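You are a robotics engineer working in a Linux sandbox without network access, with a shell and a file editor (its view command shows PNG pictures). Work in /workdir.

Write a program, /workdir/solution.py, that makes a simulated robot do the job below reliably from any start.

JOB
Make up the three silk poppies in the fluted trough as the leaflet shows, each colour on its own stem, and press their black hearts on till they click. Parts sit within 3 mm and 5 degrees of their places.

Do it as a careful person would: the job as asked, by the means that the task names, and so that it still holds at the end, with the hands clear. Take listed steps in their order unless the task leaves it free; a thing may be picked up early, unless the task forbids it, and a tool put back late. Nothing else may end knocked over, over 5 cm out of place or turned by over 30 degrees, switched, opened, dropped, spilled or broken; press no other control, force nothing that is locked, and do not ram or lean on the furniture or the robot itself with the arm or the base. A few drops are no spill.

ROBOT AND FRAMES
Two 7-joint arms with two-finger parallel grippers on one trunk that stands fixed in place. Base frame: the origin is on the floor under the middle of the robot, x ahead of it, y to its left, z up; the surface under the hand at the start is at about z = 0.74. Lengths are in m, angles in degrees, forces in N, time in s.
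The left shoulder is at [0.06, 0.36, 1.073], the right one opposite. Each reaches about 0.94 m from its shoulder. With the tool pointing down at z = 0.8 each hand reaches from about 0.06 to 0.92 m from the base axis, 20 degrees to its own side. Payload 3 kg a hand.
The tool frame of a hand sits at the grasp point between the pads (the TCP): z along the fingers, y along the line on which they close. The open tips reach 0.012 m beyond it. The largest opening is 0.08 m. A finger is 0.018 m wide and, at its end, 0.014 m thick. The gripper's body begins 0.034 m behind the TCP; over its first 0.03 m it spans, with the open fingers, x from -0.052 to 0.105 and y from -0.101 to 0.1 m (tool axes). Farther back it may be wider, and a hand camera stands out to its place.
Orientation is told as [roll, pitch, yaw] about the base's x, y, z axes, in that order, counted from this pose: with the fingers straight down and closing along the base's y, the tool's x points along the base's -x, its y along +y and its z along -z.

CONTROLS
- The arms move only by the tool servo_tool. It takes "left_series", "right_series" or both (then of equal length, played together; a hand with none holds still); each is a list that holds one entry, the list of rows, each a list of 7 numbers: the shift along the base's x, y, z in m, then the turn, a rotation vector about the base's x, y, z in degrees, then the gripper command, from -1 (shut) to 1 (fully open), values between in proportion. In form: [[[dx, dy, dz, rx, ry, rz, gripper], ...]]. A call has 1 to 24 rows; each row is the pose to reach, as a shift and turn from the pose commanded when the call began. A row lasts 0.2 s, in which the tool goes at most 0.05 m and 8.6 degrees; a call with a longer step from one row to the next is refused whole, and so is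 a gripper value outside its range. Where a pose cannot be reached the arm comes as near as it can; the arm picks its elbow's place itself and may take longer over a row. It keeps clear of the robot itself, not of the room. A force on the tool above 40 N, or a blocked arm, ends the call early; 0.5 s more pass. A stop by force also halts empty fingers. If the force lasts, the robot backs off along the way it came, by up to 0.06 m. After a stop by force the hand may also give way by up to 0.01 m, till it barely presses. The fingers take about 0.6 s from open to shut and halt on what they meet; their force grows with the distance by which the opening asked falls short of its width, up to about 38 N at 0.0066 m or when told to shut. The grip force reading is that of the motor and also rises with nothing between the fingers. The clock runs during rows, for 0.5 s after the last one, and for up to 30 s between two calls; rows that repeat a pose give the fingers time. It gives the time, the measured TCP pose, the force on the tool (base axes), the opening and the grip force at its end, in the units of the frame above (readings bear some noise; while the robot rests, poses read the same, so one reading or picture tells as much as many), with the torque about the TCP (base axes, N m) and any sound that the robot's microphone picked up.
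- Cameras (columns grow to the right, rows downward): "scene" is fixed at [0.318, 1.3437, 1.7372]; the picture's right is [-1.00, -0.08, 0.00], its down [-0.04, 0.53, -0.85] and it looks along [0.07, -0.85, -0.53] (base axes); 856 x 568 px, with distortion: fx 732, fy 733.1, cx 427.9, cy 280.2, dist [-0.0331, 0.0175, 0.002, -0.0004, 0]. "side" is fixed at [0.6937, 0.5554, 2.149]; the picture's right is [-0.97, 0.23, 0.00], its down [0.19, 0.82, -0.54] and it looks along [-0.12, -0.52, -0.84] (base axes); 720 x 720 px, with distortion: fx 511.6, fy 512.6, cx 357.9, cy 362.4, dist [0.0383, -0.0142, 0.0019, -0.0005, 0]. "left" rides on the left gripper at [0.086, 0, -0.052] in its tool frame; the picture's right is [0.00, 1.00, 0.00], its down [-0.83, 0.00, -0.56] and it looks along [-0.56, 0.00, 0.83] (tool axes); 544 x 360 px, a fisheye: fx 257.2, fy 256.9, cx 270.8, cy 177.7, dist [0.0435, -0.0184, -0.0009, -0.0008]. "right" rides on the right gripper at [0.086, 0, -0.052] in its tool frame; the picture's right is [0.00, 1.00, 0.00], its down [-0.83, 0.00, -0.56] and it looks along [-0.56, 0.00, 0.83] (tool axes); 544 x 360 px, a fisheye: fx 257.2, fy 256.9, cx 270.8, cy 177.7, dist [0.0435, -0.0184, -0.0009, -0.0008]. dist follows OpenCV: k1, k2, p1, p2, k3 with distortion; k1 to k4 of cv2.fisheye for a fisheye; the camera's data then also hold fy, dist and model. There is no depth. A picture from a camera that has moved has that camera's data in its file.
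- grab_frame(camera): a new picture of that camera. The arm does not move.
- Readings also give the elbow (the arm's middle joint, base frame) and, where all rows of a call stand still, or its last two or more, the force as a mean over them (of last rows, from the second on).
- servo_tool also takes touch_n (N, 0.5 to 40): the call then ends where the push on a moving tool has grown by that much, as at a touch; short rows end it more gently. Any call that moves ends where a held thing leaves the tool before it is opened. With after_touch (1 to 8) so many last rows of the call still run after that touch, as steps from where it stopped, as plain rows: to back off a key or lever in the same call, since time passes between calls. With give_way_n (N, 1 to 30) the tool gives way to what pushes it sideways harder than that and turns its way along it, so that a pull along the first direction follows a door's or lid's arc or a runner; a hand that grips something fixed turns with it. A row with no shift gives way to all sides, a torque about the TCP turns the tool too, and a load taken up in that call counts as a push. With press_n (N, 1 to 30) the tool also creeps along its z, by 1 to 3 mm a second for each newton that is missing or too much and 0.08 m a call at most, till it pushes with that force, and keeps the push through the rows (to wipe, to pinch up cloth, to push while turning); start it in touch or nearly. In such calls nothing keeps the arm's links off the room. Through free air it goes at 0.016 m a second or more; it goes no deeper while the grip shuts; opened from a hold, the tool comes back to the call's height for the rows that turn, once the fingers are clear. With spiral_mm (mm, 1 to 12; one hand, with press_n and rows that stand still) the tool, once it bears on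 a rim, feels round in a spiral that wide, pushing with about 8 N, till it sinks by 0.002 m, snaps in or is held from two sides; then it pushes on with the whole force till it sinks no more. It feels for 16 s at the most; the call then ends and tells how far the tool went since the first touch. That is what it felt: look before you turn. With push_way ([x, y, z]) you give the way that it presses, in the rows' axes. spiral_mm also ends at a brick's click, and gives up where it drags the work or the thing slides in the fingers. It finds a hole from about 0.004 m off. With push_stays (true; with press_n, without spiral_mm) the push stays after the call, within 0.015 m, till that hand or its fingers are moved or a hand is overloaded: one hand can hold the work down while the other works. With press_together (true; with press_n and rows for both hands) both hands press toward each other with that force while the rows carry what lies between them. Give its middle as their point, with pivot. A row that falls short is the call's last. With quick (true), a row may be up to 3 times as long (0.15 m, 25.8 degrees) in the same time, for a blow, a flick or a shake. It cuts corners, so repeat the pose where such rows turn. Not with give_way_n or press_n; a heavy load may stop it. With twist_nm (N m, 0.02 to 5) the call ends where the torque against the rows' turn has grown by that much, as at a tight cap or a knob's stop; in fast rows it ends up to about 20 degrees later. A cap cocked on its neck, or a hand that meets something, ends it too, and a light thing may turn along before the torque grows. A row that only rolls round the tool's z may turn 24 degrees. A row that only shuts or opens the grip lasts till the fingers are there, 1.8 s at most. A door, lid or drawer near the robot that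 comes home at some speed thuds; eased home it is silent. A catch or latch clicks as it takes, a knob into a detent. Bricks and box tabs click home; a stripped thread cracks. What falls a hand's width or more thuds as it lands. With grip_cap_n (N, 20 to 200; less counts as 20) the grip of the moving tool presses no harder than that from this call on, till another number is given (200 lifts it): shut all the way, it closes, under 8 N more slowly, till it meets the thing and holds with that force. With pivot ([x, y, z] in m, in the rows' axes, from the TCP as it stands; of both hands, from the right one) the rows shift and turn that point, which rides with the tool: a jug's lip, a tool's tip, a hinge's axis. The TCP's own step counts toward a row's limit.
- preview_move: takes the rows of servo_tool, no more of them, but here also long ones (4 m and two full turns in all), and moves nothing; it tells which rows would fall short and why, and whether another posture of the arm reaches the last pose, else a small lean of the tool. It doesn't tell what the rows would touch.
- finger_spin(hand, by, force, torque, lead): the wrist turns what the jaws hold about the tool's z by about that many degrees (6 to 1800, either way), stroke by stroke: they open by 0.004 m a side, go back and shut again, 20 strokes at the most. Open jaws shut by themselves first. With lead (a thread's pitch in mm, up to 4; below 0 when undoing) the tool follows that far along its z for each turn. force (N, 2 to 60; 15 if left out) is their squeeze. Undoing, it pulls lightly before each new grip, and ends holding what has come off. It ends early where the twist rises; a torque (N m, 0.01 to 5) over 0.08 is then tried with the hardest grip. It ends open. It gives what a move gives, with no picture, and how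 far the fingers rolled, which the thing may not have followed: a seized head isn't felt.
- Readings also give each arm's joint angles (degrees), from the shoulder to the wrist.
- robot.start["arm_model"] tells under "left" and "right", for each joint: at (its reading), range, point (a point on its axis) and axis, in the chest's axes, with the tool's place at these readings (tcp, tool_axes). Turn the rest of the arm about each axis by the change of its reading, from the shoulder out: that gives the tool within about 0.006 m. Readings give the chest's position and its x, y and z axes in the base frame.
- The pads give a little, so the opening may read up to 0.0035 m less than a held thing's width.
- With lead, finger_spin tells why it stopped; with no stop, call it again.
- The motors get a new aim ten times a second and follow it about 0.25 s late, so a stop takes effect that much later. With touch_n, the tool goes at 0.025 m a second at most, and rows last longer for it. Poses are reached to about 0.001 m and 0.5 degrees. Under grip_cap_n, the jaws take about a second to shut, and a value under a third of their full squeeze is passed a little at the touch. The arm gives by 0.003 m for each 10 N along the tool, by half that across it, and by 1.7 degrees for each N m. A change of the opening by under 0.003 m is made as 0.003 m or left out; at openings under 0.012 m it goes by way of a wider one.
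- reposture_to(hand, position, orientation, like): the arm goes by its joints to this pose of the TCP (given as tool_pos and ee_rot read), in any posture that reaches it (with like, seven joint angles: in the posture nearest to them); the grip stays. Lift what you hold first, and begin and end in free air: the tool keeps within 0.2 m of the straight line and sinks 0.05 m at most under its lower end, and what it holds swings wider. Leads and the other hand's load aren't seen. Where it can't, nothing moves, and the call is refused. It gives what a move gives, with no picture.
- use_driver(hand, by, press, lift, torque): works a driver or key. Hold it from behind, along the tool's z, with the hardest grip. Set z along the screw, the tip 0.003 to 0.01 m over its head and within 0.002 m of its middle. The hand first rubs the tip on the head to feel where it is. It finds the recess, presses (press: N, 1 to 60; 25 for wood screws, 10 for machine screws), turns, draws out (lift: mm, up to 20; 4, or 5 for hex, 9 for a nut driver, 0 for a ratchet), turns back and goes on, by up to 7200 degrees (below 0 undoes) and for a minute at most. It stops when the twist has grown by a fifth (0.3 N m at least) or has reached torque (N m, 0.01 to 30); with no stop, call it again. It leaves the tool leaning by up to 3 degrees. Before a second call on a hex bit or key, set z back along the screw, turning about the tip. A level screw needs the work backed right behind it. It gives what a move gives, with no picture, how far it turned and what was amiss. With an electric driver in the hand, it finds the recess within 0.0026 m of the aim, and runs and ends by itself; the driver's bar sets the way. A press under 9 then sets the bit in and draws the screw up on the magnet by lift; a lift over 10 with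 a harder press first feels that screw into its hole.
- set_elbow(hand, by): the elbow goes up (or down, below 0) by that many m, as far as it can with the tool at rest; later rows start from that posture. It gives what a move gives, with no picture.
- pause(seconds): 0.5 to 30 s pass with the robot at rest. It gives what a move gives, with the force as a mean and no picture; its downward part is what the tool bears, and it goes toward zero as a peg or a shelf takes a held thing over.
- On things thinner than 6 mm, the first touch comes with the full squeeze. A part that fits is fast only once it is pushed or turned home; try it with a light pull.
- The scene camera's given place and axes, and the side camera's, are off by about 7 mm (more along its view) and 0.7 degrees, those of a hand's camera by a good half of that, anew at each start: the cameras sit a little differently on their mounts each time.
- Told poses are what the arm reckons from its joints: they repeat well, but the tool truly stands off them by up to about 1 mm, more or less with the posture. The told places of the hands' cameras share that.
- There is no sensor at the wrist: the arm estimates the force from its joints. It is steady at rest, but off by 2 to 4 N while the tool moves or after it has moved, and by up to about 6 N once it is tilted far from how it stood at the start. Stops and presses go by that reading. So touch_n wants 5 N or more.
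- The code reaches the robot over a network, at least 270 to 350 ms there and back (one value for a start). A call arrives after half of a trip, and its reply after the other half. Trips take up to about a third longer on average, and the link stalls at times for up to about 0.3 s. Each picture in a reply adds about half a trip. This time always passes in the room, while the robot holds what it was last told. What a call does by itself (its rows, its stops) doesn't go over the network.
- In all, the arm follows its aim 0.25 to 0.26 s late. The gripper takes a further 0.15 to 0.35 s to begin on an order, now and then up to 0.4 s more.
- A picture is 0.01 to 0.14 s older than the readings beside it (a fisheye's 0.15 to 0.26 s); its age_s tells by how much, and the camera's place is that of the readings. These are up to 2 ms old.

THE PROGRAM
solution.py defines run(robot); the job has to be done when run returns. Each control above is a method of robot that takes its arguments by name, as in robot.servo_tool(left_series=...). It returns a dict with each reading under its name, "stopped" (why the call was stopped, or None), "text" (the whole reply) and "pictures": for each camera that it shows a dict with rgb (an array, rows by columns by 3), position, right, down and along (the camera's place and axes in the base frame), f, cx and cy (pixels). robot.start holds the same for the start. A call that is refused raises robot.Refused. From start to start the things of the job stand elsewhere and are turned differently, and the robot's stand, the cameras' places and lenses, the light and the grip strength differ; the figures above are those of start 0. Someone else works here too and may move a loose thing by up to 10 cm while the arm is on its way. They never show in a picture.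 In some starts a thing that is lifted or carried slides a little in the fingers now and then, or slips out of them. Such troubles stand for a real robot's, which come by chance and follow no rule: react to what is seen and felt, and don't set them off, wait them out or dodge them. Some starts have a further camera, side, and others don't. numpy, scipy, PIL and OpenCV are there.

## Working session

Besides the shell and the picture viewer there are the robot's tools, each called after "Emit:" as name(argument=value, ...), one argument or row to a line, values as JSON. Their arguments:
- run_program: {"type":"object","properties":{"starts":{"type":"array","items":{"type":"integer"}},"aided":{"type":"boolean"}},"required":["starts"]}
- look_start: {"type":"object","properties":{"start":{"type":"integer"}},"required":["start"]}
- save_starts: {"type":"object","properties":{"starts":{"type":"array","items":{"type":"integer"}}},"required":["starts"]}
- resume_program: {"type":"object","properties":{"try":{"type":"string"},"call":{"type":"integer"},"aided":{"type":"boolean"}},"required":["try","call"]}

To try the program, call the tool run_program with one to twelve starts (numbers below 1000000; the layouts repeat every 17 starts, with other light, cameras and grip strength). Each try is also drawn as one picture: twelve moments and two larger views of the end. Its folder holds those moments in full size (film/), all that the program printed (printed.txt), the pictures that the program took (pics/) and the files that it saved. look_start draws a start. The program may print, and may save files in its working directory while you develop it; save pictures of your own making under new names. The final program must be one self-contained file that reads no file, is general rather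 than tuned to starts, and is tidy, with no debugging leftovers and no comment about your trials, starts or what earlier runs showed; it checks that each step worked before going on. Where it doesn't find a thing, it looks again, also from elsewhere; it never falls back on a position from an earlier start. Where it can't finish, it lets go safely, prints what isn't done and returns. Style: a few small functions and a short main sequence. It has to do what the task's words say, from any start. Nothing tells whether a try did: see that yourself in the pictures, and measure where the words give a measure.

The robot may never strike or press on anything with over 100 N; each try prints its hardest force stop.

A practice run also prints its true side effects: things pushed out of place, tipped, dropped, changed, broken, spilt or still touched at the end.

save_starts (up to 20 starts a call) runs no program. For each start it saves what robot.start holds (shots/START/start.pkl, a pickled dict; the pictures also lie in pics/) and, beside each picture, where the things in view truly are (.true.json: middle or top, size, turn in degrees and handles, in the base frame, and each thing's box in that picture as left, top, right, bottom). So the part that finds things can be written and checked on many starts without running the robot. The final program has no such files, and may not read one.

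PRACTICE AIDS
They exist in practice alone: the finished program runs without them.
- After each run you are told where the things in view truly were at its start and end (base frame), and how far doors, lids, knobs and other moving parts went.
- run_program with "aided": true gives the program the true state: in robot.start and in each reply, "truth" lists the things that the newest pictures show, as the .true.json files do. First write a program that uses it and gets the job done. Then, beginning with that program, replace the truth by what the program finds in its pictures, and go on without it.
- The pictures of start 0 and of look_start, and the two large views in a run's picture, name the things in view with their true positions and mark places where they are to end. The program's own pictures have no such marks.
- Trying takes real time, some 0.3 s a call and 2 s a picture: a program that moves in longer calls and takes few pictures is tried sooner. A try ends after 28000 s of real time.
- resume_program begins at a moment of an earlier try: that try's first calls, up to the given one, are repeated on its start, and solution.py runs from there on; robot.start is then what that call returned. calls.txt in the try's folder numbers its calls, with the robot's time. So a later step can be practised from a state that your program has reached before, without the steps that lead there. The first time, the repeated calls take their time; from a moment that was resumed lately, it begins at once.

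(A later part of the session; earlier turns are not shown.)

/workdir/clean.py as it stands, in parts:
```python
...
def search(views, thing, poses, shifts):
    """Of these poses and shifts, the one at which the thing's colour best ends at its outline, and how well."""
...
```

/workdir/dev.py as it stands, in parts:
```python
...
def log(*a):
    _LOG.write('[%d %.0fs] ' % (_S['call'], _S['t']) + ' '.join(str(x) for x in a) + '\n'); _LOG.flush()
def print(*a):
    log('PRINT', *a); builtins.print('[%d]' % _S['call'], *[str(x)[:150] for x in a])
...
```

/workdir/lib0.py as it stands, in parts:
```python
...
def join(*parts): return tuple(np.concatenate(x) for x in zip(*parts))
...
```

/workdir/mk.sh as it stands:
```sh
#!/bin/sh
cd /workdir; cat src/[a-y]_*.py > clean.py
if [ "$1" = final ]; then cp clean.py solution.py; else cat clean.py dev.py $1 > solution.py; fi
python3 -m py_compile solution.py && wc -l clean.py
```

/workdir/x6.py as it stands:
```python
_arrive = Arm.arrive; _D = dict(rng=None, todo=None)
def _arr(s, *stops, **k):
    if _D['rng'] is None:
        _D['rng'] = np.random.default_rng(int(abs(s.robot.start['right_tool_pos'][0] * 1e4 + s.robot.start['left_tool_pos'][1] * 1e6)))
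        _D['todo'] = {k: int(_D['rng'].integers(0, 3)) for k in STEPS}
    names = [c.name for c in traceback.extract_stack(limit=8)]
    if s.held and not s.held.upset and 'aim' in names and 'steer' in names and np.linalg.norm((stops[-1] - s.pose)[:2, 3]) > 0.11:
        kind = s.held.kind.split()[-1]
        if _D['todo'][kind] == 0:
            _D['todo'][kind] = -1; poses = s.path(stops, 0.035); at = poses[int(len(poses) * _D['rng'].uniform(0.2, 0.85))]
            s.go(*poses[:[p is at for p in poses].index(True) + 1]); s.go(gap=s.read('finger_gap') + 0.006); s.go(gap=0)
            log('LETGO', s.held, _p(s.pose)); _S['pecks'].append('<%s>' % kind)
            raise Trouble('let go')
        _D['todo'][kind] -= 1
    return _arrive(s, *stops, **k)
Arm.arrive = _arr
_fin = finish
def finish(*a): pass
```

```bash
cd /workdir; sed -i "s/for k in STEPS}/for k in STEPS}; _D['todo']['stem'] = -1/" x6.py && ./mk.sh x6.py
```

```text
1463 clean.py
```

Emit:
run_program(
  starts=[2,4,7,8,11],
)

```text
start 2: the program ran to its end; ended at 1592 s after 803 calls; force stops 0; side effects: none; picture: runs/038_start2/film.png
truly, at the start (base frame, m): fluted trough middle [0.777, -0.034, 0.767], turned -91.0 degrees; short stem middle [0.86, 0.198, 0.812], turned -90.0 degrees; leaf pair middle [0.8, 0.159, 0.748], turned -62.0 degrees; flower calyx middle [0.709, 0.18, 0.744], turned -92.0 degrees; wide petal ring middle [0.84, -0.313, 0.748], turned -72.0 degrees; small petal cup middle [0.672, -0.437, 0.751], turned -42.0 degrees; long stem middle [0.86, 0.299, 0.842], turned -90.0 degrees; leaf pair middle [0.745, 0.275, 0.748], turned -5.0 degrees; flower calyx middle [0.589, 0.167, 0.744], turned -13.0 degrees; wide petal ring middle [0.785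, -0.446, 0.748], turned -54.0 degrees; small petal cup middle [0.622, -0.138, 0.751], turned -49.0 degrees; medium stem middle [0.86, 0.247, 0.827], turned -90.0 degrees; leaf pair middle [0.873, 0.38, 0.748], turned -3.0 degrees; flower calyx middle [0.811, 0.26, 0.744], turned -11.0 degrees; wide petal ring middle [0.77, -0.206, 0.748], turned -11.0 degrees; small petal cup middle [0.666, -0.284, 0.751], turned 6.0 degrees
truly, at the end (base frame, m): fluted trough middle [0.777, -0.034, 0.767], turned -91.0 degrees; short stem middle [0.779, 0.051, 0.826], turned -122.0 degrees; leaf pair middle [0.779, 0.052, 0.83], turned 114.0 degrees; flower calyx middle [0.781, -0.034, 0.931], turned -115.0 degrees; wide petal ring middle [0.779, 0.05, 0.884], turned -90.0 degrees; small petal cup middle [0.778, 0.051, 0.892], turned -54.0 degrees; long stem middle [0.779, -0.034, 0.856], turned -94.0 degrees; leaf pair middle [0.774, -0.119, 0.842], turned -68.0 degrees; flower calyx middle [0.775, -0.119, 0.901], turned -44.0 degrees; wide petal ring middle [0.781, -0.034, 0.944], turned 52.0 degrees; small petal cup middle [0.781, -0.034, 0.952], turned -54.0 degrees; medium stem middle [0.775, -0.119, 0.841], turned -163.0 degrees; leaf pair middle [0.779, -0.034, 0.854], turned -66.0 degrees; flower calyx middle [0.778, 0.051, 0.871], turned 24.0 degrees; wide petal ring middle [0.775, -0.119, 0.914], turned -19.0 degrees; small petal cup middle [0.775, -0.119, 0.922], turned 89.0 degrees
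[186] the leaves of the red poppy: the green leaves sits too badly in the fingers
[213] the leaves of the red poppy: let go
[382] the calyx of the red poppy: let go
[570] the cup of the cream poppy: let go
[679] the heart of the blue poppy: let go
calls 803 sim 1591.4 real 1594 me lo sh le T-2 le T17 _ <leaves> E1 _ E1 _ E0 le T-7 ca ca <calyx> E0 ca ri ri _ ri cu <cup> E0 cu(1.2,0) _ cu <heart> E0 E0 E0 he he he(-1.2,0)

start 4: the program ran to its end; ended at 995 s after 498 calls; force stops 3, the hardest at 63 N; side effects: none; picture: runs/038_start4/film.png
truly, at the start (base frame, m): fluted trough middle [0.767, -0.054, 0.767], turned -68.0 degrees; short stem middle [0.86, 0.198, 0.812], turned -90.0 degrees; leaf pair middle [0.781, 0.148, 0.748], turned -86.0 degrees; flower calyx middle [0.694, 0.153, 0.744], turned -97.0 degrees; wide petal ring middle [0.854, -0.303, 0.748], turned -90.0 degrees; small petal cup middle [0.676, -0.389, 0.751], turned -99.0 degrees; long stem middle [0.86, 0.299, 0.842], turned -90.0 degrees; leaf pair middle [0.798, 0.226, 0.748], turned -30.0 degrees; flower calyx middle [0.822, 0.103, 0.744], turned -9.0 degrees; wide petal ring middle [0.879, -0.433, 0.748], turned -61.0 degrees; small petal cup middle [0.626, -0.226, 0.751], turned -38.0 degrees; medium stem middle [0.86, 0.247, 0.827], turned -90.0 degrees; leaf pair middle [0.726, 0.377, 0.748], turned 4.0 degrees; flower calyx middle [0.8, 0.278, 0.744], turned -5.0 degrees; wide petal ring middle [0.759, -0.27, 0.748], turned -10.0 degrees; small petal cup middle [0.592, -0.326, 0.751], turned 14.0 degrees
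truly, at the end (base frame, m): fluted trough middle [0.767, -0.054, 0.767], turned -68.0 degrees; short stem middle [0.736, 0.026, 0.826], turned -102.0 degrees; leaf pair middle [0.798, -0.133, 0.842], turned -141.0 degrees; flower calyx middle [0.799, -0.134, 0.901], turned 3.0 degrees; wide petal ring middle [0.854, -0.303, 0.748], turned -90.0 degrees; small petal cup middle [0.676, -0.389, 0.751], turned -99.0 degrees; long stem middle [0.767, -0.057, 0.856], turned -146.0 degrees; leaf pair middle [0.736, 0.027, 0.83], turned -18.0 degrees; flower calyx middle [0.864, 0.044, 0.744], turned 179.0 degrees; wide petal ring middle [0.879, -0.433, 0.748], turned -61.0 degrees; small petal cup middle [0.626, -0.226, 0.751], turned -38.0 degrees; medium stem middle [0.799, -0.133, 0.841], turned 172.0 degrees; leaf pair middle [0.768, -0.057, 0.854], turned -17.0 degrees; flower calyx middle [0.768, -0.059, 0.931], turned 112.0 degrees; wide petal ring middle [0.759, -0.27, 0.748], turned -10.0 degrees; small petal cup middle [0.592, -0.326, 0.751], turned 14.0 degrees
[139] the leaves of the blue poppy: let go
[361] the calyx of the red poppy: let go
[381] the calyx of the red poppy: the green calyx is not where it seemed to be
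[399] the calyx of the red poppy: the left arm stopped: stopped in row 16 (left hand): the force on the tool passed its limit at 56 N (the readings are from
[417] the calyx of the red poppy: the left hand has no clear way
[432] the calyx of the red poppy: the left arm stopped: stopped in row 4 (left hand): the force on the tool passed its limit at 63 N (the readings are from 
[452] the calyx of the red poppy: the left arm stopped: stopped in row 19 (left hand): the force on the tool passed its limit at 60 N (the readings are from
[456] the calyx of the red poppy: the left arm fell short
[459] the calyx of the red poppy: the left arm fell short
[478] the calyx of the red poppy: the left arm fell short
[478] Not done: the calyx of the red poppy, and what comes after it.
[482] taking the hands clear: the left arm fell short
calls 498 sim 995.3 real 906 me me lo sh <leaves> E0 E0 E0 _ le le(-1.2,0) T-8 le T7 ca ca <calyx>

start 7: the program ran to its end; ended at 808 s after 434 calls; force stops 2, the hardest at 60 N; side effects: none; picture: runs/038_start7/film.png
truly, at the start (base frame, m): fluted trough middle [0.742, -0.038, 0.767], turned -111.0 degrees; short stem middle [0.86, 0.198, 0.812], turned -90.0 degrees; leaf pair middle [0.783, 0.144, 0.748], turned -83.0 degrees; flower calyx middle [0.613, 0.05, 0.744], turned -59.0 degrees; wide petal ring middle [0.872, -0.288, 0.748], turned -55.0 degrees; small petal cup middle [0.722, -0.438, 0.751], turned -86.0 degrees; long stem middle [0.86, 0.299, 0.842], turned -90.0 degrees; leaf pair middle [0.761, 0.216, 0.748], turned 0.0 degrees; flower calyx middle [0.693, 0.157, 0.744], turned -48.0 degrees; wide petal ring middle [0.756, -0.318, 0.748], turned -48.0 degrees; small petal cup middle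 [0.662, -0.232, 0.751], turned -29.0 degrees; medium stem middle [0.86, 0.247, 0.827], turned -90.0 degrees; leaf pair middle [0.734, 0.396, 0.748], turned 18.0 degrees; flower calyx middle [0.747, 0.31, 0.744], turned 21.0 degrees; wide petal ring middle [0.779, -0.227, 0.748], turned -3.0 degrees; small petal cup middle [0.574, -0.331, 0.751], turned 6.0 degrees
truly, at the end (base frame, m): fluted trough middle [0.742, -0.038, 0.767], turned -110.0 degrees; short stem middle [0.771, 0.041, 0.826], turned -141.0 degrees; leaf pair middle [0.742, -0.039, 0.854], turned -61.0 degrees; flower calyx middle [0.613, 0.05, 0.744], turned -59.0 degrees; wide petal ring middle [0.872, -0.288, 0.748], turned -55.0 degrees; small petal cup middle [0.722, -0.438, 0.751], turned -86.0 degrees; long stem middle [0.742, -0.039, 0.856], turned -142.0 degrees; leaf pair middle [0.772, 0.041, 0.83], turned -58.0 degrees; flower calyx middle [0.758, 0.125, 0.744], turned -46.0 degrees; wide petal ring middle [0.756, -0.318, 0.748], turned -48.0 degrees; small petal cup middle [0.662, -0.232, 0.751], turned -29.0 degrees; medium stem middle [0.715, -0.117, 0.841], turned -165.0 degrees; leaf pair middle [0.715, -0.117, 0.842], turned -74.0 degrees; flower calyx middle [0.729, -0.033, 0.796], turned 0.0 degrees; wide petal ring middle [0.779, -0.227, 0.748], turned -3.0 degrees; small petal cup middle [0.574, -0.331, 0.751], turned 6.0 degrees
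[217] the leaves of the red poppy: let go
[286] the calyx of the blue poppy: let go
[301] the calyx of the blue poppy: the right arm stopped: stopped in row 11 (right hand): the force on the tool passed its limit at 50 N (the readings are f
[324] the calyx of the blue poppy: the green calyx is not where it seemed to be
[339] the calyx of the blue poppy: the left hand has no clear way
[358] the calyx of the blue poppy: the green calyx is not where it seemed to be
[379] the calyx of the blue poppy: the green calyx is not where it seemed to be
[395] the calyx of the blue poppy: the left hand has no clear way
[409] the calyx of the blue poppy: the left arm stopped: stopped in row 14 (left hand): the force on the tool passed its limit at 60 N (the readings are fro
[431] the calyx of the blue poppy: the green calyx is not where it seemed to be
[431] Not done: the calyx of the blue poppy, and what comes after it.
calls 434 sim 807.9 real 768 me loX loX loX loX lo(-0.6,-1) sh le le <leaves> E0 le T-11 <calyx>

start 8: the program ran to its end; ended at 1996 s after 983 calls; force stops 0; side effects: none; picture: runs/038_start8/film.png
truly, at the start (base frame, m): fluted trough middle [0.75, -0.033, 0.767], turned -103.0 degrees; short stem middle [0.86, 0.198, 0.812], turned -90.0 degrees; leaf pair middle [0.765, 0.154, 0.748], turned -70.0 degrees; flower calyx middle [0.582, 0.125, 0.744], turned -60.0 degrees; wide petal ring middle [0.887, -0.284, 0.748], turned -107.0 degrees; small petal cup middle [0.584, -0.434, 0.751], turned -87.0 degrees; long stem middle [0.86, 0.299, 0.842], turned -90.0 degrees; leaf pair middle [0.786, 0.241, 0.748], turned -33.0 degrees; flower calyx middle [0.682, 0.129, 0.744], turned -10.0 degrees; wide petal ring middle [0.867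, -0.455, 0.748], turned -25.0 degrees; small petal cup middle [0.596, -0.165, 0.751], turned -7.0 degrees; medium stem middle [0.86, 0.247, 0.827], turned -90.0 degrees; leaf pair middle [0.744, 0.382, 0.748], turned 7.0 degrees; flower calyx middle [0.721, 0.298, 0.744], turned 8.0 degrees; wide petal ring middle [0.778, -0.217, 0.748], turned 11.0 degrees; small petal cup middle [0.8, -0.375, 0.751], turned 37.0 degrees
truly, at the end (base frame, m): fluted trough middle [0.751, 0.004, 0.767], turned -102.0 degrees; short stem middle [0.769, 0.087, 0.826], turned -126.0 degrees; leaf pair middle [0.75, 0.002, 0.854], turned -78.0 degrees; flower calyx middle [0.768, 0.086, 0.871], turned -90.0 degrees; wide petal ring middle [0.768, 0.086, 0.884], turned 113.0 degrees; small petal cup middle [0.584, -0.434, 0.751], turned -87.0 degrees; long stem middle [0.749, 0.002, 0.856], turned -107.0 degrees; leaf pair middle [0.769, 0.086, 0.83], turned -78.0 degrees; flower calyx middle [0.735, -0.083, 0.901], turned -75.0 degrees; wide petal ring middle [0.748, -0.001, 0.945], turned 40.0 degrees; small petal cup middle [0.738, -0.019, 0.957], turned -1.0 degrees; medium stem middle [0.734, -0.081, 0.841], turned 170.0 degrees; leaf pair middle [0.734, -0.082, 0.842], turned 117.0 degrees; flower calyx middle [0.749, 0.0, 0.932], turned -37.0 degrees; wide petal ring middle [0.735, -0.083, 0.914], turned -30.0 degrees; small petal cup middle [0.735, -0.084, 0.922], turned 76.0 degrees
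[146] the leaves of the cream poppy: let go
[176] the leaves of the cream poppy: the left arm stopped: stopped in row 1 (left hand): the held thing left the tool; the commanded pose is now the measure
[209] the leaves of the cream poppy: the fingers did not close on the green leaves
[368] the calyx of the blue poppy: let go
[474] the calyx of the red poppy: there is no room to take the green calyx to its place
[493] the calyx of the red poppy: the green calyx is not where it seemed to be
[514] the calyx of the red poppy: there is no room to take the green calyx to its place
[536] the calyx of the red poppy: the green calyx is not where it seemed to be
[558] the calyx of the red poppy: there is no room to take the green calyx to its place
[587] the calyx of the red poppy: the trough was in the way and has been slid aside
[611] the calyx of the red poppy: the green calyx is not where it seemed to be
[642] the calyx of the red poppy: the trough was in the way and has been slid aside
[780] the ring of the red poppy: let go
[873] the cup of the cream poppy: let go
[887] the cup of the cream poppy: the cream cup is not to be seen
[900] the cup of the cream poppy: the cream cup is not to be seen
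[914] the cup of the cream poppy: the cream cup is not to be seen
[927] the cup of the cream poppy: the cream cup is not to be seen
[940] the cup of the cream poppy: the cream cup is not to be seen
[954] the cup of the cream poppy: the cream cup is not to be seen
[967] the cup of the cream poppy: the cream cup is not to be seen
[980] the cup of the cream poppy: the cream cup is not to be seen
[980] Not done: the cup of the cream poppy, and what comes after it.
calls 983 sim 1995.7 real 1925 me lo sh le T10 <leaves> E1 E1 E1 _ E1 _ E0 E0 le T12 le T-4 <calyx> E0 E0 E0 caX ca(-1.2,0) ca E0 E0 SLIDE E0 SLIDE ca ri ri(1.2,0) _ <ring> E0 ri cu(1.2,0) <cup>

start 11: the program ran to its end; ended at 1161 s after 498 calls; force stops 0; side effects: none; picture: runs/038_start11/film.png
truly, at the start (base frame, m): fluted trough middle [0.725, -0.049, 0.767], turned -79.0 degrees; short stem middle [0.86, 0.198, 0.812], turned -90.0 degrees; leaf pair middle [0.757, 0.166, 0.748], turned -80.0 degrees; flower calyx middle [0.611, 0.113, 0.744], turned -100.0 degrees; wide petal ring middle [0.754, -0.317, 0.748], turned -89.0 degrees; small petal cup middle [0.584, -0.414, 0.751], turned -53.0 degrees; long stem middle [0.86, 0.299, 0.842], turned -90.0 degrees; leaf pair middle [0.772, 0.251, 0.748], turned -27.0 degrees; flower calyx middle [0.658, 0.138, 0.744], turned -55.0 degrees; wide petal ring middle [0.812, -0.432, 0.748], turned -48.0 degrees; small petal cup middle [0.596, -0.16, 0.751], turned -67.0 degrees; medium stem middle [0.86, 0.247, 0.827], turned -90.0 degrees; leaf pair middle [0.682, 0.392, 0.748], turned 34.0 degrees; flower calyx middle [0.639, 0.316, 0.744], turned 3.0 degrees; wide petal ring middle [0.801, -0.235, 0.748], turned -21.0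 degrees; small petal cup middle [0.712, -0.245, 0.751], turned 15.0 degrees
truly, at the end (base frame, m): fluted trough middle [0.725, -0.05, 0.767], turned -79.0 degrees; short stem middle [0.708, 0.032, 0.826], turned -113.0 degrees; leaf pair middle [0.708, 0.032, 0.83], turned -58.0 degrees; flower calyx middle [0.725, -0.051, 0.931], turned -136.0 degrees; wide petal ring middle [0.754, -0.317, 0.748], turned -89.0 degrees; small petal cup middle [0.584, -0.414, 0.751], turned -53.0 degrees; long stem middle [0.725, -0.051, 0.856], turned -93.0 degrees; leaf pair middle [0.725, -0.051, 0.854], turned -54.0 degrees; flower calyx middle [0.902, 0.142, 0.744], turned -84.0 degrees; wide petal ring middle [0.812, -0.432, 0.748], turned -48.0 degrees; small petal cup middle [0.596, -0.16, 0.751], turned -67.0 degrees; medium stem middle [0.741, -0.133, 0.841], turned 160.0 degrees; leaf pair middle [0.741, -0.133, 0.842], turned -54.0 degrees; flower calyx middle [0.741, -0.134, 0.901], turned -36.0 degrees; wide petal ring middle [0.801, -0.235, 0.748], turned -21.0 degrees; small petal cup middle [0.712, -0.245, 0.751], turned 15.0 degrees
[111] the leaves of the blue poppy: let go
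[314] the calyx of the red poppy: let go
[334] the calyx of the red poppy: there is no room to take the green calyx to its place
[355] the calyx of the red poppy: there is no room to take the green calyx to its place
[378] the calyx of the red poppy: there is no room to take the green calyx to its place
[398] the calyx of the red poppy: there is no room to take the green calyx to its place
[426] the calyx of the red poppy: there is no room to take the green calyx to its place
[454] the calyx of the red poppy: there is no room to take the green calyx to its place
[473] the calyx of the red poppy: there is no room to take the green calyx to its place
[495] the calyx of the red poppy: there is no room to take the green calyx to its place
[495] Not done: the calyx of the red poppy, and what comes after it.
calls 498 sim 1161.1 real 1292 me lo sh <leaves> E0 E0 E0 le T-5 le T23 le T-6 ca ca <calyx> E2 E2 E2 E2 E2 E2 E2 E2
```

```bash
cd /workdir; for r in "038_start4 361 480 calyx" "038_start7 286 431 calyx" "038_start8 368 650 calyx" "037_start4 54 180 stem" "037_start7 57 130 stem" "037_start8 27 120 stem" "037_start11 55 225 stem" "037_start12 57 160 stem" "037_start2 83 130 stem"; do set -- $r; echo "== $1"; python3 - $r <<'E'
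import sys,re
run,a,b,k=sys.argv[1:]
for l in open(f'/workdir/runs/{run}/log.txt'):
    m=re.match(r'\[(\d+)',l)
    if not m or not int(a)<=int(m[1])<=int(b): continue
    l=l.replace('green ','').replace(' l0.0','').replace(', 740.0','').strip()
    if 'SURVEY' in l: print(m[1],'S','; '.join(x.replace(k,'') for x in l.split('|')[1].split('; ') if k in x and (' A' in x or 'None' in x)))
    elif re.search('LETGO|RIGHT|PICK|DROP|SLIDE',l) and (k=='stem' or 'LETGO' in l): print(m[1],l.split('] ',1)[1][:95])
E
done
```

```text
== 038_start4
361 LETGO calyx [767.9, 34.4, 984.3] y-41.0 l155.3
375 S   [847.0, -204.0, 740.1] y-0.0 A0
396 S   [831.7, -54.5, 739.4] y-0.6 A0
416 S   [967.7, -74.1, 739.9] y121.9 A1
429 S   [832.0, -45.7, 739.7] y-0.1 A2
449 S   [831.4, -54.5, 739.7] y-0.3 A2
475 S   [833.3, -55.8, 739.5] y-0.1 A2
== 038_start7
286 LETGO calyx [738.4, -46.2, 1016.3] y2.7 l164.9
299 S   [879.8, -67.0, 739.9] y-143.6 A1;  [759.8, 124.8, 739.7] y0.1 A2;  [614.3, 49.9, 739.9] y-0.0 A2
317 S   [651.2, 262.4] y153.5 A1;  [758.0, 122.5, 739.8] y-0.2 A0;  [613.3, 48.2, 739.8] y0.2 A0
338 S   [914.5, 75.3, 739.9] y-58.7 A1;  [612.9, 48.1, 739.7] y-0.3 A0;  [757.9, 126.0, 739.6] y-0.3 A0
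351 S   [592.9, 218.5, 739.9] y170.6 A1;  [758.0, 126.2, 739.7] y0.3 A0;  [613.1, 48.2, 739.4] y0.8 A0
372 S   [836.7, 83.3, 740.2] y-11.8 A1;  [758.0, 122.2, 739.7] y0.2 A0;  [613.3, 48.0, 739.5] y0.7 A0
394 S   [914.8, 78.8] y121.2 A1;  [612.6, 48.1, 739.4] y-0.8 A0;  [757.4, 122.7, 739.5] y0.8 A0
407 S   [892.9, 87.3] y121.0 A1;  [759.5, 124.5] y0.9 A2;  [612.7, 48.2, 739.7] y-0.9 A0
424 S   [876.0, 136.8, 740.1] y0.2 A0;  [757.6, 122.3, 739.7] y-0.1 A0;  [615.3, 49.3, 739.9] y1.4 A2
== 038_start8
368 LETGO calyx [694.4, -80.6, 1007.9] y-61.9 l164.9
381 S   [691.8, -75.0, 739.7] y-13.9 A1;  [719.3, 297.7, 739.7] y0.0 A0;  [681.8, 130.2, 739.7] y-0.5 A0
487 S   [806.4, 106.0, 740.2] y0.0 A0
507 S   [691.3, -75.3, 739.7] y166.2 A1
529 S   [796.7, -168.4, 740.2] y0.1 A0
550 S   [691.9, -75.2, 739.7] y145.1 A1
575 S 
602 S   [757.7, 213.3, 740.1] y-0.2 A0
625 S   [641.4, -38.2, 739.8] y144.6 A1
== 037_start4
54 LETGO medium stem [744.2, -109.6, 960.0] y20.3 l165.0
69 S  medium  [948.2, 389.2, 743.9] y0.0 l1.9 A0
82 S  medium  [958.3, 407.9, 744.0] y0.0 l1.6 A0
96 S  medium  [942.3, 285.5, 744.1] y0.0 l1.8 A0
117 S  medium  [938.6, 378.3, 744.2] y0.0 l3.1 A0
138 S  medium  [949.2, 300.3, 744.4] y0.0 l4.0 A0
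152 S  medium  [957.7, 281.0, 744.3] y0.0 l3.2 A0
165 S  medium  [955.0, 309.5, 744.4] y0.0 l4.4 A0
178 S  medium  [950.3, 428.2, 744.4] y0.0 l4.6 A0
== 037_start7
57 LETGO long stem [715.3, -28.3, 1010.7] y-38.2 l165.2
70 S  long  [792.7, 235.9, 740.2] y83.8 A1
90 S  long  None
104 S  long  [951.5, -58.4, 739.9] y81.3 A1
123 S  long  [952.2, -58.8] y81.1 A1
== 037_start8
27 LETGO medium stem [802.7, 155.9, 1040.0] y39.1 l150.4
40 S  medium  [751.9, 107.9, 739.0] y-138.9 A1
46 RIGHT medium stem left [752.5, 105.2, 739.2] y-138.5 h-139 t-49 room 0 score 1.0
46 PICK medium stem right [752.5, 105.2, 739.2] y-138.5 h41 t15 room 0 score 0.4
46 SLIDE [-40.0, -100.0, 0.0] (np.float64(4.840555115561624), 'right', (np.float64(76.698844216548
72 S  medium  [752.2, 108.0, 738.7] y-139.7 A1
79 RIGHT medium stem left [753.7, 107.1, 737.1] y-138.0 h-138 t-28 room 6 score 6.8
79 RIGHT medium stem left [753.7, 107.1, 737.1] y-138.0 h-138 t-28 room 6 score 6.8
90  DROP [689.5, -206.6, 758.1] y-52.0 h-52 t62 room 17
109 S  medium  [753.3, 106.2] y-138.1 l2.4 A2
109  DROP [689.5, -206.6, 758.1] y-52.0 h-52 t62 room 17
== 037_start11
55 LETGO long stem [776.7, 157.6, 1000.0] y-17.6 l165.3
68 S  long  [765.9, 239.9, 740.3] y-141.4 A1
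75 RIGHT long stem left [677.1, 171.7, 742.3] y-143.1 h-143 t-49 room 0 score 1.0
75 PICK long stem left [677.1, 171.7, 742.3] y-143.1 h37 t-30 room 5 score 5.0
75 SLIDE [0.0, -20.0, 0.0] (np.float64(4.847953689107702), 'left', (np.float64(-79.30645319841437)
98 S  long  [778.9, 251.5, 740.4] y39.4 A1
119 S  long  [766.4, 239.5, 740.3] y-141.9 A1
127 RIGHT long stem left [677.8, 172.1, 743.4] y-143.1 h-143 t-10 room 5 score 5.8
127 RIGHT long stem left [677.8, 172.1, 743.4] y-143.1 h-143 t-10 room 5 score 5.8
151 S  long  [765.8, 240.6, 739.8] y-141.2 A1
171 S  long  [788.1, 245.2, 740.6] y31.7 A1
179 RIGHT long stem left [797.3, 258.1, 742.0] y35.4 h35 t-19 room 0 score 0.8
179 PICK long stem left [797.3, 258.1, 742.0] y35.4 h-145 t-30 room 5 score 5.2
203 S  long  None
216 S  long  [754.3, 256.7, 740.2] y90.4 A1
== 037_start12
57 LETGO long stem [729.4, -39.2, 1010.3] y-45.0 l165.5
70 S  long  None
83 S  long  [816.9, 109.0, 738.7] y35.8 A1
90 RIGHT long stem left [817.0, 107.9, 739.0] y35.3 h35 t-58 room -99 score -102.9
90 PICK long stem left [817.0, 107.9, 739.0] y35.3 h-145 t-10 room 0 score 0.3
104 S  long  None
117 S  long  None
130 S  long  [816.4, 109.2, 739.1] y35.7 A1
137 RIGHT long stem left [816.8, 108.2, 738.0] y35.4 h35 t-58 room -99 score -102.9
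137 PICK long stem left [816.8, 108.2, 738.0] y35.4 h-145 t-10 room 0 score 0.3
151 S  long  [800.5, 96.2, 739.6] y-144.8 A1
158 RIGHT long stem left [816.7, 107.9, 738.3] y35.3 h35 t-58 room -99 score -102.9
158 PICK long stem left [816.7, 107.9, 738.3] y35.3 h-145 t-10 room 0 score 0.3
== 037_start2
83 LETGO short stem [716.2, 72.1, 960.0] y-32.2 l165.1
97 S  short  [723.8, -37.9, 739.7] y-83.7 A1
103 RIGHT short stem right [725.1, -36.8, 740.2] y-82.6 h-83 t-49 room 0 score 1.0
103 PICK short stem left [725.1, -36.8, 740.2] y-82.6 h-83 t15 room 0 score 0.4
118 S  short  [723.6, -38.1, 739.8] y-83.5 A1
124 RIGHT short stem right [725.0, -37.2, 740.8] y-82.4 h-82 t-49 room 0 score 1.0
124 PICK short stem left [725.0, -37.2, 740.8] y-82.4 h-82 t15 room 0 score 0.4
```

```bash
cd /workdir && ls && wc -l src/* && cat mk.sh
```

```text
__pycache__
ba.py
bak
base.py
clean.py
dbg.py
dev.py
e1.py
e2.py
e3.py
e4.py
e5.py
ev.py
geo.py
ik.py
lay.py
leaflets.pkl
lg.sh
lib0.py
load.py
mk.sh
mont.py
mounts.pkl
o1.txt
o2.txt
petal.pkl
petal2.pkl
pics
runs
shapefit.py
shots
shw.py
sil.py
simplan.py
solution.py
src
start0
sub.py
sv.py
t.py
t1.py
t10.py
t11.py
t12.py
t13.py
t14.py
t15.py
t16.py
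t17.py
t18.py
t19.py
t2.py
t20.py
t21.py
t22.py
t23.py
t24.py
t3.py
t4.py
t5.py
t6.py
t7.py
t8.py
t9.py
t_exp.py
v
vf.py
x1.py
x2.py
x3.py
x4.py
x5.py
x6.py
   83 src/a_geometry.py
  129 src/b_shapes.py
  156 src/c_camera.py
  114 src/d_survey.py
  137 src/e_arm.py
  194 src/f_bench.py
  168 src/g_plan.py
  360 src/h_work.py
  122 src/j_job.py
 1463 total
#!/bin/sh
cd /workdir; cat src/[a-y]_*.py > clean.py
if [ "$1" = final ]; then cp clean.py solution.py; else cat clean.py dev.py $1 > solution.py; fi
python3 -m py_compile solution.py && wc -l clean.py
```

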